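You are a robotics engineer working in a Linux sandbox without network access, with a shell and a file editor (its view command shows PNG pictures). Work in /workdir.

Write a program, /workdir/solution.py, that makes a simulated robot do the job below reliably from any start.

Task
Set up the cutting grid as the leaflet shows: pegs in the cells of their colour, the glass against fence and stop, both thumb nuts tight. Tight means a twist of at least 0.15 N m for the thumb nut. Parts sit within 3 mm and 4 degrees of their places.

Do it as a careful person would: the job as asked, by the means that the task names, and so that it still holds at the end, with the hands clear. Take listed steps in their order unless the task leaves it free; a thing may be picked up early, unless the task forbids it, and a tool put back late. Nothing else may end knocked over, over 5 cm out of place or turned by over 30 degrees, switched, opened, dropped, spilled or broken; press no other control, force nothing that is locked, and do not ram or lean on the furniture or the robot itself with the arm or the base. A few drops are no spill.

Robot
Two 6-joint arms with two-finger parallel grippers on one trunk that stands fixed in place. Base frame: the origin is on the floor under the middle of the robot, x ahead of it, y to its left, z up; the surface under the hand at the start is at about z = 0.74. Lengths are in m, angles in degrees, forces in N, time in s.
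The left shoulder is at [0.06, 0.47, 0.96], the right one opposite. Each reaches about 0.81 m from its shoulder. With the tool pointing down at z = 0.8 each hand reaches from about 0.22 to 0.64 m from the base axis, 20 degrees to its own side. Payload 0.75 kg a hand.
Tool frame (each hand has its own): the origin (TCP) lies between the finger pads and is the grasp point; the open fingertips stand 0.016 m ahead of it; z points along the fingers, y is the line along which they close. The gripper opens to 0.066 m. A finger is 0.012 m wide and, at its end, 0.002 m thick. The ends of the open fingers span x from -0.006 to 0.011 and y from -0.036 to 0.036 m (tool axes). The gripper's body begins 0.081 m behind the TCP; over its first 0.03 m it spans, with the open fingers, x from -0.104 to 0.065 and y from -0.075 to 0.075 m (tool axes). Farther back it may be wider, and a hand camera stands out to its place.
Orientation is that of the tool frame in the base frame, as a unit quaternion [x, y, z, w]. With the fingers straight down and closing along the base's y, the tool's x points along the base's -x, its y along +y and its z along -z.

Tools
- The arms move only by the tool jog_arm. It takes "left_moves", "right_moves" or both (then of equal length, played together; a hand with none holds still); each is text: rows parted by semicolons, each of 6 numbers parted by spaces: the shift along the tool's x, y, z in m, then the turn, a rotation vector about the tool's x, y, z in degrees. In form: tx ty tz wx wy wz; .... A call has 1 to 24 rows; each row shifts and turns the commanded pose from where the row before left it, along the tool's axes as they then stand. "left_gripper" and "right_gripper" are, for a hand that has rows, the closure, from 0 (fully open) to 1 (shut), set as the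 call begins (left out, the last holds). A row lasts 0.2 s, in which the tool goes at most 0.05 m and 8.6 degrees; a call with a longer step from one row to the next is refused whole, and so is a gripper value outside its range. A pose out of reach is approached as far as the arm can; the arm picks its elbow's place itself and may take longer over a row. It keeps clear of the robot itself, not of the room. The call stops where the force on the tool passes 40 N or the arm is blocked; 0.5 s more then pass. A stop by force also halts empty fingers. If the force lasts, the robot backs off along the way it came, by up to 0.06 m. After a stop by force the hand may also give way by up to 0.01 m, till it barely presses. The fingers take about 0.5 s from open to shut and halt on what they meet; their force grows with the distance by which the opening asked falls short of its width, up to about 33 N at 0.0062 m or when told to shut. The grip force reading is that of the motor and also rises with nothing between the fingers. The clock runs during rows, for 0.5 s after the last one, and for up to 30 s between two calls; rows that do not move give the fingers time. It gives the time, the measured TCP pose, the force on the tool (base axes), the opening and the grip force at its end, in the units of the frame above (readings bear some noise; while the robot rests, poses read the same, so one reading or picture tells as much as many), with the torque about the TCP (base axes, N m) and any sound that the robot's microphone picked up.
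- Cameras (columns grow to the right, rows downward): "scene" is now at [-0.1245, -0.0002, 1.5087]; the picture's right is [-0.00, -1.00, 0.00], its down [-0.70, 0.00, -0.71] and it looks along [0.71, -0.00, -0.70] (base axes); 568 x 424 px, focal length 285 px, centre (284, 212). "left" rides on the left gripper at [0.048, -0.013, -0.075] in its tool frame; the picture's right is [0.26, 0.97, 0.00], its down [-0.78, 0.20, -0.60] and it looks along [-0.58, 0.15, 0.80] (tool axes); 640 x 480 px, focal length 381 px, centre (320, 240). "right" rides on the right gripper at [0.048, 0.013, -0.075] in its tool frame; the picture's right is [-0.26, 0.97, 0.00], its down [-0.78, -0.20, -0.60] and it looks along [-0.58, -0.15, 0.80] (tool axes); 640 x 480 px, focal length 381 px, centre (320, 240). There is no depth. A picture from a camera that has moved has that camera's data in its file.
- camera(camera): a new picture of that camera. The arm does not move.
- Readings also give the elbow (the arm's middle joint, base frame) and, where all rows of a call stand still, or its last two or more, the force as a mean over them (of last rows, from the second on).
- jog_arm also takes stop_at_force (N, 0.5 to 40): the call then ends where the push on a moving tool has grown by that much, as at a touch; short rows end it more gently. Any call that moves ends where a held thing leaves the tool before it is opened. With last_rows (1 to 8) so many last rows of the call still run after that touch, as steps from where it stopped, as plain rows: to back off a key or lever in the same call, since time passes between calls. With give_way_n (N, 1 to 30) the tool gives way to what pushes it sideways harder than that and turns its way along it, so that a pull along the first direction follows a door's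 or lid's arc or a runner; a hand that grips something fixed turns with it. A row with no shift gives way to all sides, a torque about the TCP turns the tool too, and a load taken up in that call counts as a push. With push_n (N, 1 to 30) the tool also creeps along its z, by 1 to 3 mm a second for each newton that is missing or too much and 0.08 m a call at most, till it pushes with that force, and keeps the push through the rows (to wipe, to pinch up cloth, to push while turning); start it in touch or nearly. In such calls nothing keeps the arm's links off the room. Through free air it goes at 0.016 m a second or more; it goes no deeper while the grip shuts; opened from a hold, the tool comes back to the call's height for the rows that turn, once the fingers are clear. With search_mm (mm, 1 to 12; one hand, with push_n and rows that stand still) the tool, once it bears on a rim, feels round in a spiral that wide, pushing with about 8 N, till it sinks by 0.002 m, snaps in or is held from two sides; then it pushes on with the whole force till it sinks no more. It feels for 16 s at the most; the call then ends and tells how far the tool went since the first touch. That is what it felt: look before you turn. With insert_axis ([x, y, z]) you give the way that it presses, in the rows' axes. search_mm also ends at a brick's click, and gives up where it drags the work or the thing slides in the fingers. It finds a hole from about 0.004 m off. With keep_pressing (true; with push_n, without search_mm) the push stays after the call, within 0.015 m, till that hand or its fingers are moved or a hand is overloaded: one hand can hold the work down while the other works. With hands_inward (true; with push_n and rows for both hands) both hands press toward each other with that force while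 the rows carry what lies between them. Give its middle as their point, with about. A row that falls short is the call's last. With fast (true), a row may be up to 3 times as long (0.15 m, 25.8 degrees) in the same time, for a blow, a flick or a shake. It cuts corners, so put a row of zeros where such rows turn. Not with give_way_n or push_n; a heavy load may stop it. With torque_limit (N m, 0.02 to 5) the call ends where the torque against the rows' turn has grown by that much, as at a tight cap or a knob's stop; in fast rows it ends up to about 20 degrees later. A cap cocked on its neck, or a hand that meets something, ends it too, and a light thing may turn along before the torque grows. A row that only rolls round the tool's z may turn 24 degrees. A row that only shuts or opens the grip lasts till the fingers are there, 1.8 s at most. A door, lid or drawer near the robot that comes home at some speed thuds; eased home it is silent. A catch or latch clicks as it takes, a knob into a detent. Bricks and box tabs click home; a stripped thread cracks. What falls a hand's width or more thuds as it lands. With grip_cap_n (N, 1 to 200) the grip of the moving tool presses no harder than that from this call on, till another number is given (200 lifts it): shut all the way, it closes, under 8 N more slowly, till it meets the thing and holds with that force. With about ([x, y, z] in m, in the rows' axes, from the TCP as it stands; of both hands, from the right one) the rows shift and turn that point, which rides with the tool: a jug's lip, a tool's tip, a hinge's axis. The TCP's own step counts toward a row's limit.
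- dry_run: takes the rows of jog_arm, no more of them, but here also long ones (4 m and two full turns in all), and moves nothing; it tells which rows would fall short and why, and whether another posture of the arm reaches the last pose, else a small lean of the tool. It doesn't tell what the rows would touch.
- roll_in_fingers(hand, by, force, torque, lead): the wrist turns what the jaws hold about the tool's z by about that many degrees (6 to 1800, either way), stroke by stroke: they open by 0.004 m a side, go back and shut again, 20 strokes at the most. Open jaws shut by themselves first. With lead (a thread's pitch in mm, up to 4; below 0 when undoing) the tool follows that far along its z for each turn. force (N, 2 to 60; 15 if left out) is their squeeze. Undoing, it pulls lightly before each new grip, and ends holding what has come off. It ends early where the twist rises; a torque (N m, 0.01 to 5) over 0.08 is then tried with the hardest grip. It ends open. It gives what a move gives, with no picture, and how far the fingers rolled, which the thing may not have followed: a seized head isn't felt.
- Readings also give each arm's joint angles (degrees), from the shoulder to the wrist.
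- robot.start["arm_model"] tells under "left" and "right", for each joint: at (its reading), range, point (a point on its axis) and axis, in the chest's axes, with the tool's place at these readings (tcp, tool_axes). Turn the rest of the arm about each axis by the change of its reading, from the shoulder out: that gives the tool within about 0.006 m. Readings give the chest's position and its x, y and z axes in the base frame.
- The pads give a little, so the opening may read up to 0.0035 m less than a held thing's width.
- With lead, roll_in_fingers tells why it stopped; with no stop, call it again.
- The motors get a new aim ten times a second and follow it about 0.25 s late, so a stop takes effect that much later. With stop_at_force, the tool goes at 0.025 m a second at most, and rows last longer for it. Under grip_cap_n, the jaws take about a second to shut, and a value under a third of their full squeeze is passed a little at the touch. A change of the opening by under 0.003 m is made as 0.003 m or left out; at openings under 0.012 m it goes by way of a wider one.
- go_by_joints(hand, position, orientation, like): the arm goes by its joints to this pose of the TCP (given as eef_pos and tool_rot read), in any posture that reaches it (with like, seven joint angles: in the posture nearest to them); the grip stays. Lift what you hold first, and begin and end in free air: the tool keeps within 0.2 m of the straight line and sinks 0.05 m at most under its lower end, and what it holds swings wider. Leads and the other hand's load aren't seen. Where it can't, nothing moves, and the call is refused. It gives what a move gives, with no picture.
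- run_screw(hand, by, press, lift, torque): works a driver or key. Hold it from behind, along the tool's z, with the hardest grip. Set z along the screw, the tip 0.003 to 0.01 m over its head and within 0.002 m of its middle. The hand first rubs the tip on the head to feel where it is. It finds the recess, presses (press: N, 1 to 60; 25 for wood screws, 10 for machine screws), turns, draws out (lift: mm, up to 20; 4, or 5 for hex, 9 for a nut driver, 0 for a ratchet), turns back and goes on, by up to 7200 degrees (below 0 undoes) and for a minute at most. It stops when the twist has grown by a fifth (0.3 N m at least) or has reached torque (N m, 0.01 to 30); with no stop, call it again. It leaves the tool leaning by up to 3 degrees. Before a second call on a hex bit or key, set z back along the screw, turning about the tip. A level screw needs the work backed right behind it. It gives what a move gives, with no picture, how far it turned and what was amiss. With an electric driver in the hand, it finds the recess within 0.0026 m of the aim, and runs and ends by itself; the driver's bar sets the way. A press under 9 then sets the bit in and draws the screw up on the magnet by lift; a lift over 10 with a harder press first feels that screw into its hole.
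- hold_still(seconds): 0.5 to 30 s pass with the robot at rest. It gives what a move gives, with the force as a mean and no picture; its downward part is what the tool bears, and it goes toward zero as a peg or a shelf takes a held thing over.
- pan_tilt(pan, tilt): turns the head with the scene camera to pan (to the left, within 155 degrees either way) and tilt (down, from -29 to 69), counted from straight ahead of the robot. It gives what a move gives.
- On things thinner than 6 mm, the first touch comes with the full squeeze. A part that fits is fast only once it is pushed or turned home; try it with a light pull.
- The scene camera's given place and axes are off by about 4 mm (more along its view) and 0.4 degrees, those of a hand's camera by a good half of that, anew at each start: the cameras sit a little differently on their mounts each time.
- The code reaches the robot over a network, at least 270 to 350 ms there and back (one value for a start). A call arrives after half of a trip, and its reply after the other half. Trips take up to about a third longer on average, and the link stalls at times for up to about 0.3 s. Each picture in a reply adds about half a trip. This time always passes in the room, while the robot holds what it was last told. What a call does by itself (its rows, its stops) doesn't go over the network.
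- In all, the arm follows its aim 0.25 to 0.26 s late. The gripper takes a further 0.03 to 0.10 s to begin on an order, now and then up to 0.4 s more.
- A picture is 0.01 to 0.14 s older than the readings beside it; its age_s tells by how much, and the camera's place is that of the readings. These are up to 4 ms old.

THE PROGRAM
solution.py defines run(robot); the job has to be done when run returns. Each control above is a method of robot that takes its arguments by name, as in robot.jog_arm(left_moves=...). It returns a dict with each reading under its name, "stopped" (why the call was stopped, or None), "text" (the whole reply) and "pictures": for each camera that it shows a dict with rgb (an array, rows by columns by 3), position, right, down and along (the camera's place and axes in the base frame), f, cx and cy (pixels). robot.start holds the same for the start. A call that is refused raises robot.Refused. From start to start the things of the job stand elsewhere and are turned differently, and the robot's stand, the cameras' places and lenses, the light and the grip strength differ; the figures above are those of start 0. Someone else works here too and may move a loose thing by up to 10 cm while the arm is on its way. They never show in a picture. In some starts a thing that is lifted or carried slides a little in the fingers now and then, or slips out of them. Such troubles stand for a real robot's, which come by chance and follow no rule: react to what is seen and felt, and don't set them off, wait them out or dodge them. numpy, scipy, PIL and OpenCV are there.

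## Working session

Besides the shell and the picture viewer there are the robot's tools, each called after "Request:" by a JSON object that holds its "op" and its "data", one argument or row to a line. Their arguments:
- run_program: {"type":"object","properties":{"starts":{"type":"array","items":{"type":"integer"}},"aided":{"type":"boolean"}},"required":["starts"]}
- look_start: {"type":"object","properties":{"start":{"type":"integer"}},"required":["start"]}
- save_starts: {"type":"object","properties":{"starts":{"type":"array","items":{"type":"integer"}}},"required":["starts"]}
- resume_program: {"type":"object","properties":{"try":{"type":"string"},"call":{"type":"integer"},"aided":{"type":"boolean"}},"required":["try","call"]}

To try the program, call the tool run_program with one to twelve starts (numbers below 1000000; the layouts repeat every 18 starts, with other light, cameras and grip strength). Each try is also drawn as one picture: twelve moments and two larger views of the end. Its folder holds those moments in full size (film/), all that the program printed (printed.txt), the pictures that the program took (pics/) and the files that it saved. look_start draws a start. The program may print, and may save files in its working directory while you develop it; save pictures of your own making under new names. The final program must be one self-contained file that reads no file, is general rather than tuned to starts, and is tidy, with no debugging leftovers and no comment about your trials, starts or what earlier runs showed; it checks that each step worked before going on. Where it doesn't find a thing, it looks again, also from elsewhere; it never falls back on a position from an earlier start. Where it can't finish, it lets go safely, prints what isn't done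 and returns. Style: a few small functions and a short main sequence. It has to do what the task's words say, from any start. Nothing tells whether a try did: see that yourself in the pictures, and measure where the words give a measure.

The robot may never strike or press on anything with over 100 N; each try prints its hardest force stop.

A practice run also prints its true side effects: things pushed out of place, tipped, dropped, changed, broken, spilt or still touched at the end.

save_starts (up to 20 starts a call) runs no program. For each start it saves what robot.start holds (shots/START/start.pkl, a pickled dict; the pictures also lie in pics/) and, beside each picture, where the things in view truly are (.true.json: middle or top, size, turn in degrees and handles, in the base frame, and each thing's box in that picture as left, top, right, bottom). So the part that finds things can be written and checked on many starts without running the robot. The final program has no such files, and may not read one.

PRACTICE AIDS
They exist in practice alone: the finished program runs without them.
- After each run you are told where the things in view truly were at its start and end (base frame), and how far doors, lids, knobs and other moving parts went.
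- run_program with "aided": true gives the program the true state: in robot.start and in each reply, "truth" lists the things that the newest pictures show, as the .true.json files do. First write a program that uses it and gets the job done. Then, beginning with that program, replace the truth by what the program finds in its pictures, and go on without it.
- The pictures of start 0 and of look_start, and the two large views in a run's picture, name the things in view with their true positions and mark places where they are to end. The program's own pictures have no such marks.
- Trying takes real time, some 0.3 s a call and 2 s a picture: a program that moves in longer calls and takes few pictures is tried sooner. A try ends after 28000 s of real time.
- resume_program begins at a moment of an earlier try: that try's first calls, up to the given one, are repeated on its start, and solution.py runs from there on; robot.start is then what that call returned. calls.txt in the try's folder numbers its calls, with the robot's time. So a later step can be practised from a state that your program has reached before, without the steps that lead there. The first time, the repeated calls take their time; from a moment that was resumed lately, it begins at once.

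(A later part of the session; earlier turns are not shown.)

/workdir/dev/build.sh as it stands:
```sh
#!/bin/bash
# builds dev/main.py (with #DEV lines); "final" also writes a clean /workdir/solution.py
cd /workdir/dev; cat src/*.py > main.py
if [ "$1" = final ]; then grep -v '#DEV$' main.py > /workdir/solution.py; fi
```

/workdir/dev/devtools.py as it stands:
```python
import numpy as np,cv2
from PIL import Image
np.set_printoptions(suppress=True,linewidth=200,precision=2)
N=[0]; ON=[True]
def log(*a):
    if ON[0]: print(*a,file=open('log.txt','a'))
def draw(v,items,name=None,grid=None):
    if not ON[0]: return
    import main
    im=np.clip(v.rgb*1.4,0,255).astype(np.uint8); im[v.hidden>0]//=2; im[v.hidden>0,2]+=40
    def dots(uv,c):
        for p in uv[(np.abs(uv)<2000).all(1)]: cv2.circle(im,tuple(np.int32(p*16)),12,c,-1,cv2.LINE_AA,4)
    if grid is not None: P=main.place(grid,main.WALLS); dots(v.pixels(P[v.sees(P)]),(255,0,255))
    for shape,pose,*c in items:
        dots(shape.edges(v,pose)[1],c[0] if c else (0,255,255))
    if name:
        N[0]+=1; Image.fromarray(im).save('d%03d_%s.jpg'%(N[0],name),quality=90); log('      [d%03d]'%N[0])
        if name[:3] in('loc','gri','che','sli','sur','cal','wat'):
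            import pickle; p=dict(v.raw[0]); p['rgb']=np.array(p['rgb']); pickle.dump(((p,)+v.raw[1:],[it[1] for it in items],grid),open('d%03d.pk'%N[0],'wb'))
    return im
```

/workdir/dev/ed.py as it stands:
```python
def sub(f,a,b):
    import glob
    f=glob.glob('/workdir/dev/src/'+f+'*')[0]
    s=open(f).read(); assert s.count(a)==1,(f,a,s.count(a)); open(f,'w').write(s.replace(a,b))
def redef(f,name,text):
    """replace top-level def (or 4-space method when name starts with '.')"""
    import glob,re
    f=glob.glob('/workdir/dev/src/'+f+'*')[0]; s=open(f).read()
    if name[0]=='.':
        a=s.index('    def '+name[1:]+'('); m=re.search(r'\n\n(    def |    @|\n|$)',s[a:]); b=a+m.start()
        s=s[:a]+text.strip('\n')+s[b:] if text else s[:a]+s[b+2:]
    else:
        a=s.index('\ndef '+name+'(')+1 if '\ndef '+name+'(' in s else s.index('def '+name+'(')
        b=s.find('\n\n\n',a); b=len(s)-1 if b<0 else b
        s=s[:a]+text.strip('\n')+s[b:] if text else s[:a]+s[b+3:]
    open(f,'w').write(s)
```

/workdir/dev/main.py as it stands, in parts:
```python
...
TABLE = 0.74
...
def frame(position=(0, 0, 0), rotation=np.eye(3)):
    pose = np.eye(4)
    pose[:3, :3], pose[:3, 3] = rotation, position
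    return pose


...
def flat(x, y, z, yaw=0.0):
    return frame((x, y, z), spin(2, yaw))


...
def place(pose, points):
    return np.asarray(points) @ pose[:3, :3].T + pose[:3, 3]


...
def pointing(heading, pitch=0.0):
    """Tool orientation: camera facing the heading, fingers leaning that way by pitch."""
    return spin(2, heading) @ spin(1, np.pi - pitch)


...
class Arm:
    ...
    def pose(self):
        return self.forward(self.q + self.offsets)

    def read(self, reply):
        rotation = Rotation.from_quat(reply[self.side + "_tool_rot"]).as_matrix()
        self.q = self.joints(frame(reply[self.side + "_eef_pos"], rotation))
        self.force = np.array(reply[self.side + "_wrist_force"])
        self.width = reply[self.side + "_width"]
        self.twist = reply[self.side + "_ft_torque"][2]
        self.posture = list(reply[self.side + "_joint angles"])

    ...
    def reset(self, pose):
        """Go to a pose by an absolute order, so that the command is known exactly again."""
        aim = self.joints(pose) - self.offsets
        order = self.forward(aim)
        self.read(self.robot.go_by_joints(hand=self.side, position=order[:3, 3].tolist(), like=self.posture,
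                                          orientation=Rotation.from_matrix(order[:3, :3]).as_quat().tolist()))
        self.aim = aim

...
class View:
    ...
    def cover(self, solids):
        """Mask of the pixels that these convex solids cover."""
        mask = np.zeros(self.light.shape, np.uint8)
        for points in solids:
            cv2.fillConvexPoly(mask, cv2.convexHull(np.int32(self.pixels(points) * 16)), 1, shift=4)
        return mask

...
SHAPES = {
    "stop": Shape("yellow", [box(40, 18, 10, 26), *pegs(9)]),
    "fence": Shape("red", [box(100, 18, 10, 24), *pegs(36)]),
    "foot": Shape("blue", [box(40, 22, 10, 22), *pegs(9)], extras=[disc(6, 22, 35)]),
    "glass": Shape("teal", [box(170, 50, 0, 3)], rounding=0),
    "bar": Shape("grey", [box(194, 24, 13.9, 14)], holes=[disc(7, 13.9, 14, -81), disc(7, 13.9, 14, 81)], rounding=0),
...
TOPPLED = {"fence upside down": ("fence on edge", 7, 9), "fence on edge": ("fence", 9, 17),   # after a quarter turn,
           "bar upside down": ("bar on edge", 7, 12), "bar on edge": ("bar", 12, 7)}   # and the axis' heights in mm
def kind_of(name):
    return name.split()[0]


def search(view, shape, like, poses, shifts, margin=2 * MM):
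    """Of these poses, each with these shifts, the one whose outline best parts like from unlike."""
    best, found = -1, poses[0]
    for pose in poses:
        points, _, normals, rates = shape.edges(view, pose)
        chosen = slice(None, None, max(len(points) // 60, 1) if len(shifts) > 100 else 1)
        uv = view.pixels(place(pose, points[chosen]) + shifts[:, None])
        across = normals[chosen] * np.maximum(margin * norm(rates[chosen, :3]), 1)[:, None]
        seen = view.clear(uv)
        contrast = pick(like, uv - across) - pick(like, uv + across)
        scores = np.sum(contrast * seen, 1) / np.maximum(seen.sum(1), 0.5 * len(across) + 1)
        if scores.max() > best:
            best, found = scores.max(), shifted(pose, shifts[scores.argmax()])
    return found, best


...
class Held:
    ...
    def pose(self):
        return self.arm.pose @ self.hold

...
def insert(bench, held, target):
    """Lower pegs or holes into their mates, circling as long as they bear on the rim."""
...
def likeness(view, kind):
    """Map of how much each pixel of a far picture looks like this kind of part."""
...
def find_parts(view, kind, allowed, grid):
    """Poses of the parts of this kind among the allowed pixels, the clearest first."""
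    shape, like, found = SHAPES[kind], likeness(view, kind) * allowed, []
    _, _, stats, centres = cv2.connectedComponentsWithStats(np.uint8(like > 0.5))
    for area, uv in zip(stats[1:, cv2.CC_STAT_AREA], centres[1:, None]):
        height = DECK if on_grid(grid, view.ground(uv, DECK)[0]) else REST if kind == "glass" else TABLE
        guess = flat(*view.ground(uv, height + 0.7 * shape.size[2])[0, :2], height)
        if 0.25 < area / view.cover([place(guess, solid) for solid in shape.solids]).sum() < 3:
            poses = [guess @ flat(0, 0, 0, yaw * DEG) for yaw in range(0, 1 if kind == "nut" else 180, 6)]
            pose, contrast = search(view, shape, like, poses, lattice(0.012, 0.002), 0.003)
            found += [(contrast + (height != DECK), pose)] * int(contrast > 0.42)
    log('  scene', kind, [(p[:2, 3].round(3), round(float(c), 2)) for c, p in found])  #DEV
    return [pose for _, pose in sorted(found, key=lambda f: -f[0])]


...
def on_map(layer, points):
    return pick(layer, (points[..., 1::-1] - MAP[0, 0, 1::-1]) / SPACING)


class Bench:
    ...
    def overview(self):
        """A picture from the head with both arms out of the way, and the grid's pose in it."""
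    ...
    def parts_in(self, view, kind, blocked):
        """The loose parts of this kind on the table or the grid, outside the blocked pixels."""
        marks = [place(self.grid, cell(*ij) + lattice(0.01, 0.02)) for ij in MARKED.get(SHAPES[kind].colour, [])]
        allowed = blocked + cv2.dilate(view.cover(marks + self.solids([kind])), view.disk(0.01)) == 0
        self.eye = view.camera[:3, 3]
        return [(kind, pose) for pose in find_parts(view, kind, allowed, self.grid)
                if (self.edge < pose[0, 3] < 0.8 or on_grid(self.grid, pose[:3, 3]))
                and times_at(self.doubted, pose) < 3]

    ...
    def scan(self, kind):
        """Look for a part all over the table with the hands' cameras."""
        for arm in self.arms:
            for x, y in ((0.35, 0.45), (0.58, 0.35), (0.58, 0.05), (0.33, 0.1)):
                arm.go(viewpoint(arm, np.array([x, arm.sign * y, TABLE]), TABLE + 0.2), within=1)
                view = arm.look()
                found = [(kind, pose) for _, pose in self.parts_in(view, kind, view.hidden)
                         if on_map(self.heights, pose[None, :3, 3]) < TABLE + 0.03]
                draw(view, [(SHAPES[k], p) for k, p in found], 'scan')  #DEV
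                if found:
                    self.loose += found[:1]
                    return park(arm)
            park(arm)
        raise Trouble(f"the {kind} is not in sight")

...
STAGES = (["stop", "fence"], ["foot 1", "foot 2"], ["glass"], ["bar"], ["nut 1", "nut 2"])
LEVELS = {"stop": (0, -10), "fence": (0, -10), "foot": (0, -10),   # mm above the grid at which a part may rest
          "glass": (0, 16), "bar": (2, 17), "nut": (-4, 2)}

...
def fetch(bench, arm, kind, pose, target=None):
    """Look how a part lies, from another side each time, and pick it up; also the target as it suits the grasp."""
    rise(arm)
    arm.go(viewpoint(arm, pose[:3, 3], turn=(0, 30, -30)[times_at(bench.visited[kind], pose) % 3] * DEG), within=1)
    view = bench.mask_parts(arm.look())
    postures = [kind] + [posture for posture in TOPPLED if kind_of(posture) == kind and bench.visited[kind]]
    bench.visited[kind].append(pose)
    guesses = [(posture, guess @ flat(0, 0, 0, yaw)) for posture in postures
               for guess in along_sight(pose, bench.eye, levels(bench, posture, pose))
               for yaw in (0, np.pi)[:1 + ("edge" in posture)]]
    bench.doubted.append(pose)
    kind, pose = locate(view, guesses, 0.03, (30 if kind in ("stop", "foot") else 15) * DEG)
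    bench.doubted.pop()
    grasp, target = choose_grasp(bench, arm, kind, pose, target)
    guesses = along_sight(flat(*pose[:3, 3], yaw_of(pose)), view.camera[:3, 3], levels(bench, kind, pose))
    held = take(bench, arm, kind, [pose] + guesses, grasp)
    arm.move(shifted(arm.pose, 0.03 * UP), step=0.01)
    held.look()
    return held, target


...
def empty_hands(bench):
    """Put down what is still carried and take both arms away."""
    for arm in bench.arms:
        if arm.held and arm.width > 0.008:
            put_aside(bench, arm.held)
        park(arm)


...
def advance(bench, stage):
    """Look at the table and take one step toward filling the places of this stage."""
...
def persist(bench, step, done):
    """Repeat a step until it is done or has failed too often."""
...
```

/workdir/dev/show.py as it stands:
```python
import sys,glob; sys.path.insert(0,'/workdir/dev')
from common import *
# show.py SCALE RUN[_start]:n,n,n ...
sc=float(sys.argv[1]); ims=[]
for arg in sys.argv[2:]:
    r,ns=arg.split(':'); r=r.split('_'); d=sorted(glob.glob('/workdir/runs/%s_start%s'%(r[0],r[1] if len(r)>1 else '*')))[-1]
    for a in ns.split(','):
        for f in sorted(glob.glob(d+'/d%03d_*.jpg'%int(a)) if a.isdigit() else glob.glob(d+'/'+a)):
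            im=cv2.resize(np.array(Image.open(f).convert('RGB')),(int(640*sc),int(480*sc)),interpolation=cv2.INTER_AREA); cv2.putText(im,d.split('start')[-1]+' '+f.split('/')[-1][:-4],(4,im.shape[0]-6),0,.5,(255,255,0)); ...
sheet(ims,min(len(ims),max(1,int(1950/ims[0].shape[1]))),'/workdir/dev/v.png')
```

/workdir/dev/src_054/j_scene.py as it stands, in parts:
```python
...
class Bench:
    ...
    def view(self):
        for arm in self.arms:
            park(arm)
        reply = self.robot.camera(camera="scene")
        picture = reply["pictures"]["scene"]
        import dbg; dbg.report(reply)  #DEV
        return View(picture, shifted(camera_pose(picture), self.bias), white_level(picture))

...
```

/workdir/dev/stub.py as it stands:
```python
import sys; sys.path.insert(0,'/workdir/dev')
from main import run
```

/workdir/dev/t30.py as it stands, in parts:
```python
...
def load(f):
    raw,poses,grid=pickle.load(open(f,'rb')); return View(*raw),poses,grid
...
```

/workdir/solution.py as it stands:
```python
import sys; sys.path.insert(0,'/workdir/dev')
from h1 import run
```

View /workdir/dev/v.png

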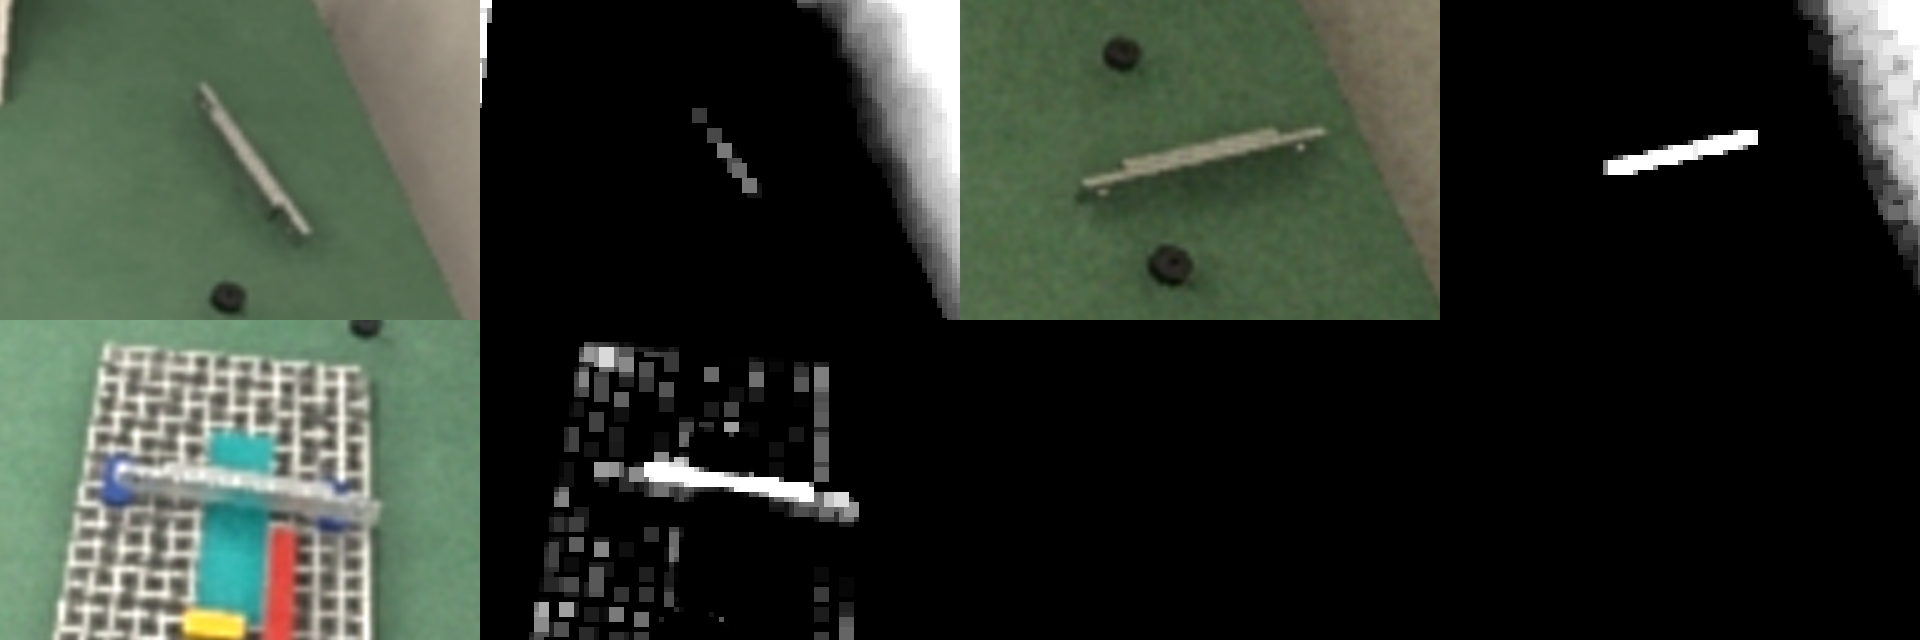

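```bash
cd /workdir/dev; cat > /tmp/x.py <<'EOF'
from ed import *
sub('e','''def search(view''','''def postures(kind):
    return [posture for posture in SHAPES if kind_of(posture) == kind]


def search(view''')
sub('j','''    shape, like, found = SHAPES[kind], likeness(view, kind) * allowed, []''','''    shape, like, found = SHAPES[kind], likeness(view, kind_of(kind)) * allowed, []''')
sub('j','''        return [(kind, pose) for pose in find_parts(view, kind, allowed, self.grid)''','''        return [(kind_of(kind), pose) for pose in find_parts(view, kind, allowed, self.grid)''')
sub('j','''                found = [(kind, pose) for _, pose in self.parts_in(view, kind, view.hidden)
''','''                found = [(kind, pose) for posture in postures(kind) for _, pose in self.parts_in(view, posture, view.hidden)
''')
sub('j','''"""Look for a part all over the table with the hands' cameras."""''','''"""Look for a part in any posture all over the table with the hands' cameras."""''')
sub('k','''    postures = [kind] + [posture for posture in TOPPLED if kind_of(posture) == kind and bench.visited[kind]]
    bench.visited[kind].append(pose)
    guesses = [(posture, guess @ flat(0, 0, 0, yaw)) for posture in postures
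''','''    guesses = [(posture, guess @ flat(0, 0, 0, yaw)) for posture in (postures(kind) if bench.visited[kind] else [kind])
''')
sub('k','''    bench.doubted.append(pose)
''','''    bench.visited[kind].append(pose)
    bench.doubted.append(pose)
''')
sub('k','''"glass": (0, 16), "bar": (2, 17), "nut": (-4, 2)}''','''"glass": (0, 16), "bar": (2, 17), "bar on edge": (1, 12), "nut": (-4, 2)}''')
sub('j',"[(kind, pose) for posture in postures(kind) for _, pose in self.parts_in(view, posture, view.hidden)\n                         if on_map(self.heights, pose[None, :3, 3]) < TABLE + 0.03]","[part for posture in postures(kind) for part in self.parts_in(view, posture, view.hidden)\n                         if on_map(self.heights, part[1][None, :3, 3]) < TABLE + 0.03]")
EOF
PYTHONPATH=. python /tmp/x.py; ./build.sh; sed -i "s/'cal','wat')/'cal','wat','sca')/" devtools.py; python show.py 0.5 066_171:213,214,215,216 066_176:215,216,217,218; tail -3 /workdir/runs/066_start171/calls.txt; grep -n "STUCK\|not in sight" /workdir/runs/066_start171/log.txt | head -2
```

```text
1189 2460.4 s go_by_joints
1190 2461.7 s pan_tilt
1191 2462.0 s camera
942:TROUBLE the bar is not in sight 
965:TROUBLE the bar is not in sight 
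```

View /workdir/dev/v.png

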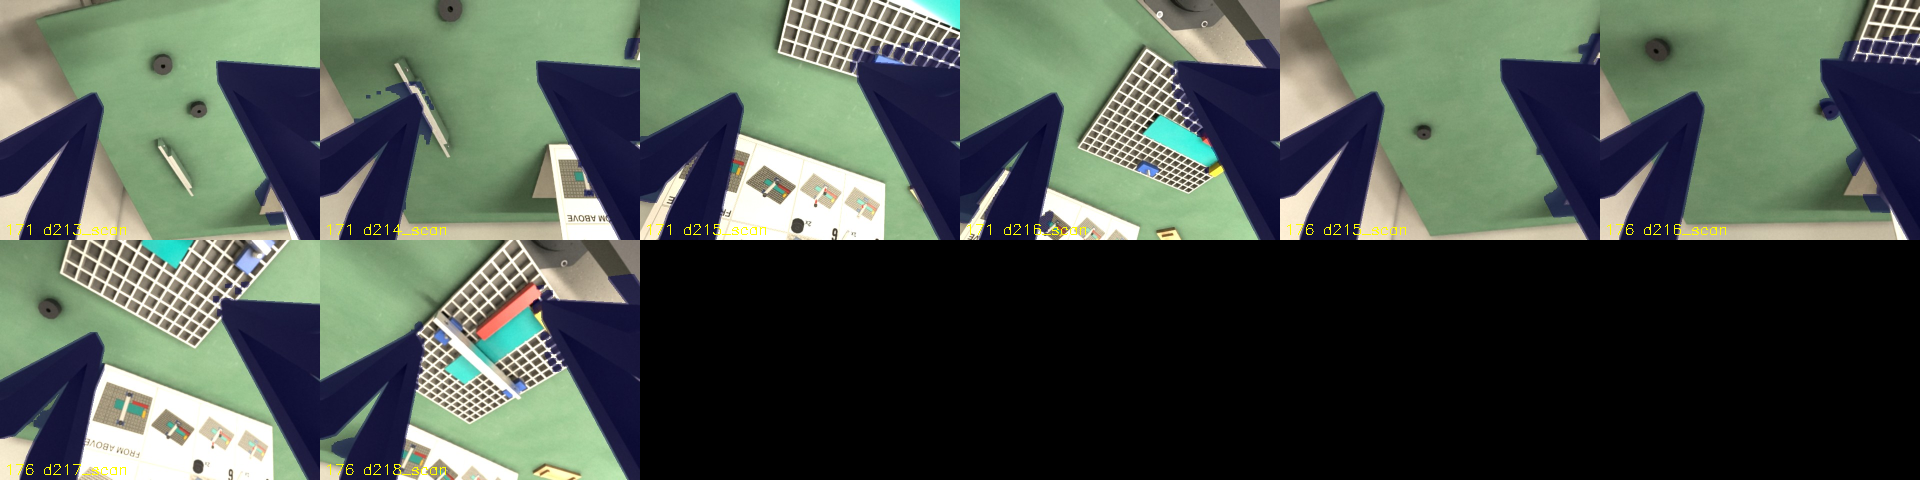

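```bash
cd /workdir/dev; cat > h2.py <<'EOF'
"""resume harness: load a saved bench and go on"""
import sys; sys.path.insert(0,'/workdir/dev')
import main, dbg, json
from main import *
def run(robot):
    P=json.load(open('/workdir/dev/h2.json'))
    bench=dbg.load(robot,P['bench'])
    for arm in bench.arms:
        arm.read(robot.start); arm.aim=arm.q.copy(); arm.held=None
        arm.reset(frame((0.27, arm.sign * 0.56, 1.0), pointing(0))); arm.parked=True
    for k in P.get('visited',[]): bench.visited[k].append(np.eye(4))
    for stage in STAGES[:P['stages']]:
        if not persist(bench, lambda: advance(bench, stage), lambda: set(stage) <= set(bench.seated) and not bench.fitter): print('STUCK'); break
    empty_hands(bench); bench.overview()
EOF
echo '{"bench":"/workdir/runs/066_start171/bar.pkl","stages":4,"visited":["bar"]}' > h2.json; printf "import sys; sys.path.insert(0,'/workdir/dev')\nfrom h2 import run\n" > /workdir/solution.py; tail -1 /workdir/runs/066_start176/calls.txt;  tail -1 /workdir/runs/066_start173/calls.txt
```

```text
1137 2337.2 s camera
1185 2536.4 s camera
```

Request:
{"op": "resume_program", "data": {
  "try": "066_start171",
  "call": 1190,
  "aided": true
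}}

```text
start 171: the program ran to its end; ended at 2757 s after 145 calls; force stops 0; side effects: none; picture: runs/067_start171/film.png
truly, at the start (base frame, m): waffle cutting grid middle [0.502, 0.084, 0.748], turned -85.0 degrees; squaring fence middle [0.462, 0.355, 0.752], turned -169.0 degrees; glass stop middle [0.452, 0.298, 0.753], turned -28.0 degrees; bar foot middle [0.368, 0.44, 0.757], turned 17.0 degrees; bar foot middle [0.329, 0.099, 0.757], turned 104.0 degrees; long teal glass strip middle [0.662, 0.349, 0.759], turned -118.0 degrees; guide bar middle [0.311, -0.145, 0.747], turned 2.0 degrees; thumb nut middle [0.393, -0.123, 0.748], turned -59.0 degrees; thumb nut middle [0.414, -0.187, 0.748], turned -71.0 degrees; strip rest middle [0.662, 0.349, 0.749], turned -118.0 degrees
truly, at the end (base frame, m): waffle cutting grid middle [0.353, 0.004, 0.748], turned -83.0 degrees; squaring fence middle [0.299, 0.079, 0.758], turned 97.0 degrees; glass stop middle [0.339, 0.121, 0.759], turned -83.0 degrees; bar foot middle [0.434, 0.014, 0.763], turned -83.0 degrees; bar foot middle [0.273, -0.006, 0.763], turned 97.0 degrees; long teal glass strip middle [0.339, 0.026, 0.757], turned 97.0 degrees; guide bar middle [0.354, 0.004, 0.767], turned -83.0 degrees; thumb nut middle [0.409, -0.378, 0.748], turned -103.0 degrees; thumb nut middle [0.319, -0.424, 0.748], turned -108.0 degrees
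/workdir/dev/main.py:1215: RuntimeWarning: divide by zero encountered in divide
  if 0.25 < area / view.cover([place(guess, solid) for solid in shape.solids]).sum() < 3:
Trouble: the bar is not where it was seen
```

```bash
cd /workdir/dev; cat > /tmp/x.py <<'EOF'
from ed import *
sub('j','''        if 0.25 < area / view.cover([place(guess, solid) for solid in shape.solids]).sum() < 3:''','''        if area / 3 < view.cover([place(guess, solid) for solid in shape.solids]).sum() < 4 * area:''')
EOF
PYTHONPATH=. python /tmp/x.py; ./build.sh; grep -E "scene bar \[\(|locate|no fit|TROUBLE|=====" /workdir/runs/067_start171/log.txt | cut -c1-170; echo '{"bench":"/workdir/runs/066_start176/bar.pkl","stages":4,"visited":["bar"]}' > h2.json
```

```text
  scene bar [(array([0.21, 0.58]), 1.7), (array([0.81, 0.17]), 1.56), (array([0.87, 0.81]), 1.5)]
  scene bar [(array([0.83, 0.23]), 1.52)]
===== job bar right [ 0.75 -0.29] [0.35 0.  ]
  no fit ('bar', False, 0.02, 0.01, 0.0) ('bar on edge', False, 0.02, -0.01, 0.0)
TROUBLE the bar is not where it was seen 
  scene bar [(array([0.21, 0.58]), 1.51), (array([0.81, 0.17]), 1.62), (array([0.88, 0.81]), 1.5)]
  scene bar [(array([0.96, 0.18]), 1.48)]
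===== job bar right [ 0.59 -0.42] [0.35 0.  ]
  locate bar on edge True 0.97 0.76 4.4 [-34.14  -8.14   4.37   0.19   3.59 175.85] ('bar', True, 0.67, 0.47, -13.6)
  locate bar on edge True 0.98 0.83 2.2 [ 1.42 -0.26 -2.16  1.34 -0.62  0.34]
===== turn over bar on edge [0.4  0.05] -90 [ 75.56  64.06  64.46 -98.93  78.96  39.38] [-49.44  47.81  51.12  -0.    81.06  40.56]
  locate bar False 0.75 0.61 160.0 [ 1.1   2.05 -0.    0.    0.   -0.1 ]
===== aside bar False [0.42 0.48]
  scene bar [(array([0.42, 0.47]), 1.83)]
===== job bar left [0.42 0.47] [0.35 0.  ]
  locate bar True 1.0 0.85 2.7 [ 4.05 -0.43  2.68  1.48  0.62  0.05] ('bar upside down', True, 0.91, 0.76, 1.2)
  locate bar True 1.0 0.81 1.2 [-0.14  0.09 -1.49 -1.17 -1.12 -0.2 ]
```

Request:
{"op": "resume_program", "data": {
  "try": "066_start176",
  "call": 1136,
  "aided": true
}}

```text
start 176: the program ran to its end; ended at 2715 s after 189 calls; force stops 0; side effects: none; picture: runs/068_start176/film.png
truly, at the start (base frame, m): waffle cutting grid middle [0.438, 0.119, 0.748], turned -7.0 degrees; squaring fence middle [0.289, 0.444, 0.752], turned -105.0 degrees; glass stop middle [0.384, 0.282, 0.753], turned -105.0 degrees; bar foot middle [0.361, 0.516, 0.757], turned 143.0 degrees; bar foot middle [0.289, -0.048, 0.757], turned 0.0 degrees; long teal glass strip middle [0.581, 0.385, 0.759], turned -80.0 degrees; guide bar middle [0.48, -0.081, 0.747], turned -98.0 degrees; thumb nut middle [0.428, -0.18, 0.748], turned -61.0 degrees; thumb nut middle [0.564, -0.231, 0.748], turned -112.0 degrees; strip rest middle [0.581, 0.385, 0.749], turned -80.0 degrees
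truly, at the end (base frame, m): waffle cutting grid middle [0.375, 0.018, 0.748], turned -6.0 degrees; squaring fence middle [0.29, -0.019, 0.758], turned 174.0 degrees; glass stop middle [0.259, 0.029, 0.759], turned 174.0 degrees; bar foot middle [0.367, -0.063, 0.763], turned 174.0 degrees; bar foot middle [0.383, 0.098, 0.763], turned 174.0 degrees; long teal glass strip middle [0.351, 0.009, 0.757], turned 174.0 degrees; guide bar middle [0.376, 0.017, 0.767], turned -6.0 degrees; thumb nut middle [0.46, -0.48, 0.748], turned 0.0 degrees; thumb nut middle [0.564, -0.231, 0.748], turned -112.0 degrees; strip rest middle [0.581, 0.385, 0.749], turned -80.0 degrees
Trouble: the bar has slipped in the fingers
```

```bash
cd /workdir/dev; cp stub.py /workdir/solution.py; cp -r src src_068
```

```text
(no output)
```

Request:
{"op": "run_program", "data": {
  "starts": [177,178,179,180,181,182,183,184,185,186,187,188],
  "aided": true
}}

```text
start 177: the program ran to its end; ended at 1910 s after 922 calls; force stops 0; side effects: none; picture: runs/069_start177/film.png
truly, at the start (base frame, m): waffle cutting grid middle [0.386, 0.072, 0.748], turned -6.0 degrees; squaring fence middle [0.329, 0.442, 0.752], turned 78.0 degrees; glass stop middle [0.416, 0.303, 0.753], turned -140.0 degrees; bar foot middle [0.276, 0.267, 0.757], turned -138.0 degrees; bar foot middle [0.469, -0.221, 0.757], turned -92.0 degrees; long teal glass strip middle [0.585, 0.313, 0.759], turned -127.0 degrees; guide bar middle [0.479, -0.094, 0.747], turned -86.0 degrees; thumb nut middle [0.296, -0.148, 0.748], turned -102.0 degrees; thumb nut middle [0.547, -0.196, 0.748], turned 144.0 degrees; strip rest middle [0.585, 0.313, 0.749], turned -127.0 degrees; cutting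 grid leaflet middle [0.718, -0.017, 0.873], turned -97.0 degrees
truly, at the end (base frame, m): waffle cutting grid middle [0.362, -0.09, 0.748], turned -7.0 degrees; squaring fence middle [0.277, -0.124, 0.758], turned -7.0 degrees; glass stop middle [0.246, -0.075, 0.759], turned 173.0 degrees; bar foot middle [0.352, -0.17, 0.763], turned 172.0 degrees; bar foot middle [0.373, -0.01, 0.763], turned -8.0 degrees; long teal glass strip middle [0.339, -0.098, 0.757], turned 173.0 degrees; guide bar middle [0.363, -0.09, 0.767], turned -7.0 degrees; thumb nut middle [0.373, -0.01, 0.782], turned -99.0 degrees; thumb nut middle [0.352, -0.17, 0.782], turned -163.0 degrees
Trouble: the stop has slipped in the fingers
Trouble: the bar has slipped in the fingers
Trouble: the bar has slipped in the fingers
Trouble: the bar is not where it was seen
The cutting grid is set up.

start 178: the program ran to its end; ended at 1555 s after 760 calls; force stops 0; side effects: none; picture: runs/069_start178/film.png
truly, at the start (base frame, m): waffle cutting grid middle [0.39, 0.006, 0.748], turned -99.0 degrees; squaring fence middle [0.326, 0.314, 0.752], turned 28.0 degrees; glass stop middle [0.304, 0.23, 0.753], turned 34.0 degrees; bar foot middle [0.677, 0.299, 0.757], turned 78.0 degrees; bar foot middle [0.54, -0.19, 0.757], turned 4.0 degrees; long teal glass strip middle [0.477, 0.322, 0.759], turned -78.0 degrees; guide bar middle [0.599, -0.333, 0.747], turned 56.0 degrees; thumb nut middle [0.471, -0.24, 0.748], turned -9.0 degrees; thumb nut middle [0.426, -0.349, 0.748], turned -147.0 degrees
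truly, at the end (base frame, m): waffle cutting grid middle [0.336, -0.027, 0.748], turned -100.0 degrees; squaring fence middle [0.305, 0.06, 0.758], turned -100.0 degrees; glass stop middle [0.355, 0.088, 0.759], turned 80.0 degrees; bar foot middle [0.256, -0.014, 0.763], turned -101.0 degrees; bar foot middle [0.416, -0.041, 0.763], turned 80.0 degrees; long teal glass strip middle [0.329, -0.003, 0.757], turned -100.0 degrees; guide bar middle [0.337, -0.028, 0.767], turned 80.0 degrees; thumb nut middle [0.256, -0.014, 0.782], turned 147.0 degrees; thumb nut middle [0.416, -0.041, 0.782], turned -117.0 degrees; strip rest middle [0.477, 0.322, 0.749], turned -78.0 degrees
Trouble: the glass has slipped in the fingers
Trouble: the bar has slipped in the fingers
The cutting grid is set up.

start 179: the program ran to its end; ended at 1656 s after 785 calls; force stops 0; side effects: none; picture: runs/069_start179/film.png
truly, at the start (base frame, m): waffle cutting grid middle [0.469, 0.105, 0.748], turned -92.0 degrees; squaring fence middle [0.339, 0.326, 0.752], turned -109.0 degrees; glass stop middle [0.315, 0.232, 0.753], turned -126.0 degrees; bar foot middle [0.288, 0.046, 0.757], turned 153.0 degrees; bar foot middle [0.27, -0.151, 0.757], turned -125.0 degrees; long teal glass strip middle [0.559, 0.384, 0.759], turned -72.0 degrees; guide bar middle [0.388, -0.157, 0.747], turned -168.0 degrees; thumb nut middle [0.515, -0.112, 0.748], turned 20.0 degrees; thumb nut middle [0.531, -0.234, 0.748], turned 112.0 degrees; strip rest middle [0.559, 0.384, 0.749], turned -72.0 degrees
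truly, at the end (base frame, m): waffle cutting grid middle [0.335, -0.053, 0.748], turned -93.0 degrees; squaring fence middle [0.294, 0.03, 0.758], turned -93.0 degrees; glass stop middle [0.34, 0.064, 0.759], turned -93.0 degrees; bar foot middle [0.416, -0.057, 0.763], turned 86.0 degrees; bar foot middle [0.254, -0.049, 0.763], turned -94.0 degrees; long teal glass strip middle [0.325, -0.03, 0.757], turned -93.0 degrees; guide bar middle [0.336, -0.053, 0.767], turned 88.0 degrees; thumb nut middle [0.254, -0.049, 0.782], turned 58.0 degrees; thumb nut middle [0.416, -0.057, 0.782], turned 151.0 degrees; strip rest middle [0.559, 0.384, 0.749], turned -72.0 degrees
The cutting grid is set up.

start 180: the program ran to its end; ended at 1588 s after 774 calls; force stops 0; side effects: none; picture: runs/069_start180/film.png
truly, at the start (base frame, m): waffle cutting grid middle [0.442, 0.059, 0.748], turned -89.0 degrees; squaring fence middle [0.465, 0.409, 0.752], turned 10.0 degrees; glass stop middle [0.401, 0.3, 0.753], turned 136.0 degrees; bar foot middle [0.291, 0.423, 0.757], turned 175.0 degrees; bar foot middle [0.347, -0.175, 0.757], turned -10.0 degrees; long teal glass strip middle [0.567, 0.329, 0.759], turned -92.0 degrees; guide bar middle [0.464, -0.308, 0.747], turned -58.0 degrees; thumb nut middle [0.53, -0.143, 0.748], turned -130.0 degrees; thumb nut middle [0.587, -0.15, 0.748], turned -90.0 degrees
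truly, at the end (base frame, m): waffle cutting grid middle [0.329, -0.039, 0.748], turned -84.0 degrees; squaring fence middle [0.275, 0.036, 0.758], turned -84.0 degrees; glass stop middle [0.316, 0.077, 0.759], turned 96.0 degrees; bar foot middle [0.409, -0.031, 0.763], turned 96.0 degrees; bar foot middle [0.248, -0.048, 0.763], turned 95.0 degrees; long teal glass strip middle [0.315, -0.018, 0.757], turned -84.0 degrees; guide bar middle [0.329, -0.039, 0.767], turned -83.0 degrees; thumb nut middle [0.409, -0.031, 0.782], turned -115.0 degrees; thumb nut middle [0.248, -0.048, 0.782], turned -93.0 degrees
Trouble: the nut got out of the fingers
The cutting grid is set up.

start 181: the program ran to its end; ended at 1707 s after 823 calls; force stops 0; side effects: none; picture: runs/069_start181/film.png
truly, at the start (base frame, m): waffle cutting grid middle [0.43, 0.106, 0.748], turned 12.0 degrees; squaring fence middle [0.331, 0.502, 0.752], turned -127.0 degrees; glass stop middle [0.421, 0.284, 0.753], turned 5.0 degrees; bar foot middle [0.341, 0.318, 0.757], turned 174.0 degrees; bar foot middle [0.525, -0.126, 0.757], turned -7.0 degrees; long teal glass strip middle [0.561, 0.396, 0.759], turned -88.0 degrees; guide bar middle [0.607, -0.231, 0.747], turned -128.0 degrees; thumb nut middle [0.593, -0.116, 0.748], turned -26.0 degrees; thumb nut middle [0.391, -0.097, 0.748], turned 145.0 degrees
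truly, at the end (base frame, m): waffle cutting grid middle [0.384, -0.087, 0.748], turned 12.0 degrees; squaring fence middle [0.315, -0.148, 0.758], turned -168.0 degrees; glass stop middle [0.27, -0.112, 0.759], turned 12.0 degrees; bar foot middle [0.367, -0.008, 0.763], turned 13.0 degrees; long teal glass strip middle [0.364, -0.103, 0.757], turned 12.0 degrees; guide bar middle [0.385, -0.086, 0.767], turned 13.0 degrees; thumb nut middle [0.402, -0.166, 0.782], turned -171.0 degrees; thumb nut middle [0.367, -0.008, 0.782], turned 157.0 degrees; strip rest middle [0.561, 0.396, 0.749], turned -88.0 degrees
Trouble: the fence is not where it was seen
The cutting grid is set up.

start 182: the program ran to its end; ended at 1914 s after 904 calls; force stops 0; side effects: none; picture: runs/069_start182/film.png
truly, at the start (base frame, m): waffle cutting grid middle [0.491, 0.047, 0.748], turned -96.0 degrees; squaring fence middle [0.333, 0.345, 0.752], turned 41.0 degrees; glass stop middle [0.462, 0.313, 0.753], turned 77.0 degrees; bar foot middle [0.461, 0.422, 0.757], turned 149.0 degrees; bar foot middle [0.321, -0.087, 0.757], turned -145.0 degrees; long teal glass strip middle [0.539, 0.356, 0.759], turned -94.0 degrees; guide bar middle [0.589, -0.3, 0.747], turned 63.0 degrees; thumb nut middle [0.496, -0.171, 0.748], turned 27.0 degrees; thumb nut middle [0.345, -0.216, 0.748], turned -104.0 degrees; strip rest middle [0.539, 0.356, 0.749], turned -94.0 degrees
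truly, at the end (base frame, m): waffle cutting grid middle [0.342, -0.052, 0.748], turned -97.0 degrees; squaring fence middle [0.306, 0.034, 0.758], turned -97.0 degrees; glass stop middle [0.355, 0.065, 0.759], turned 83.0 degrees; bar foot middle [0.422, -0.061, 0.763], turned 82.0 degrees; long teal glass strip middle [0.333, -0.027, 0.757], turned -97.0 degrees; guide bar middle [0.342, -0.052, 0.767], turned 84.0 degrees; thumb nut middle [0.261, -0.042, 0.782], turned 58.0 degrees; thumb nut middle [0.422, -0.061, 0.782], turned -80.0 degrees; strip rest middle [0.539, 0.356, 0.749], turned -94.0 degrees
Trouble: the fence has slipped in the fingers
Trouble: the fence has slipped in the fingers
Trouble: the fence has slipped in the fingers
Trouble: the foot has slipped in the fingers
Trouble: the foot has slipped in the fingers
The cutting grid is set up.

start 183: the program ran to its end; ended at 1536 s after 720 calls; force stops 0; side effects: none; picture: runs/069_start183/film.png
truly, at the start (base frame, m): waffle cutting grid middle [0.503, 0.109, 0.748], turned -85.0 degrees; squaring fence middle [0.295, 0.282, 0.752], turned 94.0 degrees; glass stop middle [0.503, 0.301, 0.753], turned 39.0 degrees; bar foot middle [0.422, 0.365, 0.757], turned -132.0 degrees; bar foot middle [0.568, -0.261, 0.757], turned 58.0 degrees; long teal glass strip middle [0.608, 0.395, 0.759], turned -100.0 degrees; guide bar middle [0.476, -0.165, 0.747], turned 110.0 degrees; thumb nut middle [0.27, -0.042, 0.748], turned 24.0 degrees; thumb nut middle [0.461, -0.27, 0.748], turned -24.0 degrees
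truly, at the end (base frame, m): waffle cutting grid middle [0.342, -0.074, 0.748], turned -87.0 degrees; squaring fence middle [0.293, 0.005, 0.758], turned 93.0 degrees; glass stop middle [0.336, 0.043, 0.759], turned 92.0 degrees; bar foot middle [0.423, -0.07, 0.763], turned 92.0 degrees; bar foot middle [0.261, -0.078, 0.763], turned 93.0 degrees; long teal glass strip middle [0.33, -0.052, 0.757], turned -88.0 degrees; guide bar middle [0.342, -0.074, 0.767], turned 93.0 degrees; thumb nut middle [0.423, -0.07, 0.782], turned 7.0 degrees; thumb nut middle [0.261, -0.078, 0.782], turned -53.0 degrees
Trouble: the nut is not where it was seen
Trouble: the nut is not where it was seen
The cutting grid is set up.

start 184: the program ran to its end; ended at 1424 s after 682 calls; force stops 0; side effects: none; picture: runs/069_start184/film.png
truly, at the start (base frame, m): waffle cutting grid middle [0.402, -0.096, 0.748], turned -94.0 degrees; squaring fence middle [0.443, 0.325, 0.752], turned 139.0 degrees; glass stop middle [0.46, 0.143, 0.753], turned -167.0 degrees; bar foot middle [0.37, 0.182, 0.757], turned -91.0 degrees; bar foot middle [0.31, -0.416, 0.757], turned -27.0 degrees; long teal glass strip middle [0.556, 0.21, 0.759], turned -90.0 degrees; guide bar middle [0.539, -0.361, 0.747], turned 28.0 degrees; thumb nut middle [0.433, -0.283, 0.748], turned -176.0 degrees; thumb nut middle [0.326, -0.298, 0.748], turned 140.0 degrees; strip rest middle [0.556, 0.21, 0.749], turned -90.0 degrees; cutting grid leaflet middle [0.757, 0.005, 0.873], turned -75.0 degrees
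truly, at the end (base frame, m): waffle cutting grid middle [0.335, -0.066, 0.748], turned -96.0 degrees; squaring fence middle [0.3, 0.02, 0.758], turned 84.0 degrees; glass stop middle [0.348, 0.051, 0.759], turned -97.0 degrees; bar foot middle [0.255, -0.057, 0.763], turned -98.0 degrees; bar foot middle [0.416, -0.075, 0.763], turned 82.0 degrees; long teal glass strip middle [0.327, -0.042, 0.757], turned 84.0 degrees; guide bar middle [0.335, -0.065, 0.767], turned 84.0 degrees; thumb nut middle [0.255, -0.057, 0.782], turned -110.0 degrees; thumb nut middle [0.416, -0.075, 0.782], turned 151.0 degrees
Trouble: the grid is not where it was seen
The cutting grid is set up.

start 185: the program ran to its end; ended at 1778 s after 872 calls; force stops 0; side effects: none; picture: runs/069_start185/film.png
truly, at the start (base frame, m): waffle cutting grid middle [0.51, 0.001, 0.748], turned -100.0 degrees; squaring fence middle [0.309, 0.263, 0.752], turned -86.0 degrees; glass stop middle [0.407, 0.232, 0.753], turned 88.0 degrees; bar foot middle [0.502, 0.343, 0.757], turned 77.0 degrees; bar foot middle [0.686, -0.284, 0.757], turned -151.0 degrees; long teal glass strip middle [0.59, 0.296, 0.759], turned -90.0 degrees; guide bar middle [0.344, -0.316, 0.747], turned 163.0 degrees; thumb nut middle [0.498, -0.229, 0.748], turned 76.0 degrees; thumb nut middle [0.47, -0.327, 0.748], turned 48.0 degrees; strip rest middle [0.59, 0.296, 0.749], turned -90.0 degrees; cutting grid leaflet middle [0.764, 0.113, 0.873], turned -90.0 degrees
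truly, at the end (base frame, m): waffle cutting grid middle [0.375, -0.104, 0.748], turned -98.0 degrees; squaring fence middle [0.341, -0.017, 0.758], turned -98.0 degrees; glass stop middle [0.391, 0.012, 0.759], turned 82.0 degrees; bar foot middle [0.295, -0.092, 0.763], turned 81.0 degrees; bar foot middle [0.455, -0.115, 0.763], turned -99.0 degrees; long teal glass strip middle [0.367, -0.08, 0.757], turned -98.0 degrees; guide bar middle [0.376, -0.104, 0.767], turned 82.0 degrees; thumb nut middle [0.455, -0.115, 0.782], turned 99.0 degrees; thumb nut middle [0.295, -0.092, 0.782], turned 83.0 degrees
Trouble: the foot has slipped in the fingers
Trouble: the foot has slipped in the fingers
The cutting grid is set up.

start 186: the program ran to its end; ended at 1734 s after 839 calls; force stops 0; side effects: none; picture: runs/069_start186/film.png
truly, at the start (base frame, m): waffle cutting grid middle [0.429, 0.07, 0.748], turned -91.0 degrees; squaring fence middle [0.303, 0.327, 0.752], turned -56.0 degrees; glass stop middle [0.555, 0.319, 0.753], turned -24.0 degrees; bar foot middle [0.498, 0.302, 0.757], turned -11.0 degrees; bar foot middle [0.502, -0.187, 0.757], turned -74.0 degrees; long teal glass strip middle [0.466, 0.431, 0.759], turned -92.0 degrees; guide bar middle [0.482, -0.317, 0.747], turned -87.0 degrees; thumb nut middle [0.601, -0.031, 0.748], turned -56.0 degrees; thumb nut middle [0.333, -0.217, 0.748], turned 0.0 degrees
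truly, at the end (base frame, m): waffle cutting grid middle [0.35, -0.06, 0.748], turned -92.0 degrees; squaring fence middle [0.309, 0.022, 0.758], turned -93.0 degrees; glass stop middle [0.355, 0.056, 0.759], turned -93.0 degrees; bar foot middle [0.431, -0.064, 0.763], turned -93.0 degrees; bar foot middle [0.269, -0.057, 0.763], turned -94.0 degrees; long teal glass strip middle [0.34, -0.037, 0.757], turned -93.0 degrees; guide bar middle [0.351, -0.061, 0.767], turned -92.0 degrees; thumb nut middle [0.269, -0.057, 0.782], turned -177.0 degrees; thumb nut middle [0.431, -0.064, 0.782], turned 17.0 degrees; strip rest middle [0.467, 0.431, 0.749], turned -92.0 degrees
Trouble: the fence is not where it was seen
Trouble: the bar has slipped in the fingers
Trouble: the bar has slipped in the fingers
The cutting grid is set up.

start 187: the program ran to its end; ended at 1860 s after 933 calls; force stops 0; side effects: none; picture: runs/069_start187/film.png
truly, at the start (base frame, m): waffle cutting grid middle [0.469, 0.076, 0.748], turned 84.0 degrees; squaring fence middle [0.404, 0.421, 0.752], turned -67.0 degrees; glass stop middle [0.413, 0.321, 0.753], turned -118.0 degrees; bar foot middle [0.344, 0.374, 0.757], turned -71.0 degrees; bar foot middle [0.361, -0.225, 0.757], turned 55.0 degrees; long teal glass strip middle [0.564, 0.384, 0.759], turned -90.0 degrees; guide bar middle [0.621, -0.275, 0.747], turned 118.0 degrees; thumb nut middle [0.442, -0.114, 0.748], turned -108.0 degrees; thumb nut middle [0.618, -0.172, 0.748], turned -63.0 degrees
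truly, at the end (base frame, m): waffle cutting grid middle [0.348, -0.063, 0.748], turned 87.0 degrees; squaring fence middle [0.388, -0.147, 0.758], turned -93.0 degrees; glass stop middle [0.341, -0.18, 0.759], turned -93.0 degrees; bar foot middle [0.267, -0.058, 0.763], turned 87.0 degrees; long teal glass strip middle [0.357, -0.086, 0.757], turned -93.0 degrees; guide bar middle [0.349, -0.064, 0.767], turned 86.0 degrees; thumb nut middle [0.429, -0.068, 0.782], turned -114.0 degrees; thumb nut middle [0.267, -0.058, 0.782], turned -103.0 degrees; strip rest middle [0.564, 0.384, 0.749], turned -90.0 degrees
Trouble: the nut got out of the fingers
The cutting grid is set up.

start 188: the program ran to its end; ended at 1630 s after 766 calls; force stops 0; side effects: none; picture: runs/069_start188/film.png
truly, at the start (base frame, m): waffle cutting grid middle [0.423, 0.103, 0.748], turned -95.0 degrees; squaring fence middle [0.347, 0.403, 0.752], turned 151.0 degrees; glass stop middle [0.42, 0.333, 0.753], turned -149.0 degrees; bar foot middle [0.473, 0.37, 0.757], turned 115.0 degrees; bar foot middle [0.5, -0.231, 0.757], turned 23.0 degrees; long teal glass strip middle [0.554, 0.361, 0.759], turned -98.0 degrees; guide bar middle [0.638, -0.234, 0.747], turned -140.0 degrees; thumb nut middle [0.588, -0.092, 0.748], turned 94.0 degrees; thumb nut middle [0.336, -0.094, 0.748], turned 112.0 degrees; strip rest middle [0.554, 0.361, 0.749], turned -98.0 degrees
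truly, at the end (base frame, m): waffle cutting grid middle [0.338, -0.053, 0.748], turned -98.0 degrees; squaring fence middle [0.305, 0.033, 0.758], turned 82.0 degrees; glass stop middle [0.355, 0.062, 0.759], turned -98.0 degrees; bar foot middle [0.419, -0.065, 0.763], turned 81.0 degrees; bar foot middle [0.258, -0.042, 0.763], turned 81.0 degrees; long teal glass strip middle [0.331, -0.031, 0.757], turned -99.0 degrees; guide bar middle [0.339, -0.053, 0.767], turned -98.0 degrees; thumb nut middle [0.258, -0.042, 0.782], turned 76.0 degrees; thumb nut middle [0.419, -0.065, 0.782], turned 103.0 degrees; strip rest middle [0.554, 0.361, 0.749], turned -98.0 degrees
The cutting grid is set up.
```

```bash
cd /workdir/dev; ls; cat build.sh; wc -l src/*.py; grep -v '#DEV$' main.py | awk 'length>120'
```

```text
__pycache__
build.sh
cal0.pkl
cal12.pkl
cal4.pkl
cal5.pkl
cn
common.py
dbg.py
devtools.py
ed.py
h1.json
h1.py
h2.json
h2.py
hs
kin.py
lay.py
lg
lib0.py
ls_
lx
main.py
plot.py
sheet0.png
sheet1.png
sheet2.png
show.py
solution_055.py
src
src_054
src_056
src_060
src_061
src_065
src_068
stub.py
t1.py
t10.py
t11.py
t12.py
t13.py
t14.py
t15.py
t16.py
t17.py
t2.py
t20.py
t21.py
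t22.py
t23.py
t24.py
t3.py
t30.py
t31.py
t32.py
t33.py
t34.py
t35.py
t36.py
t4.py
t5.py
t50.py
t51.py
t52.py
t53.py
t54.py
t55.py
t6.py
t60.py
t61.py
t62.py
t63.py
t64.py
t65.py
t66.py
t67.py
t68.py
t7.py
t8.py
t9.py
v.png
v2.png
vis0.py
x1.py
x2.py
#!/bin/bash
# builds dev/main.py (with #DEV lines); "final" also writes a clean /workdir/solution.py
cd /workdir/dev; cat src/*.py > main.py
if [ "$1" = final ]; then grep -v '#DEV$' main.py > /workdir/solution.py; fi
   93 src/a_base.py
  184 src/b_arm.py
  112 src/c_view.py
   99 src/d_grid.py
  133 src/e_parts.py
   87 src/f_cal.py
  195 src/g_hand.py
   55 src/h_drag.py
  205 src/i_fit.py
  178 src/j_scene.py
  265 src/k_plan.py
 1606 total
        merit = share + contrast - 0.02 * (kind in TOPPLED) - 2 * (kind_of(kind) == "fence") * spill(view, shape, pose, like)
```

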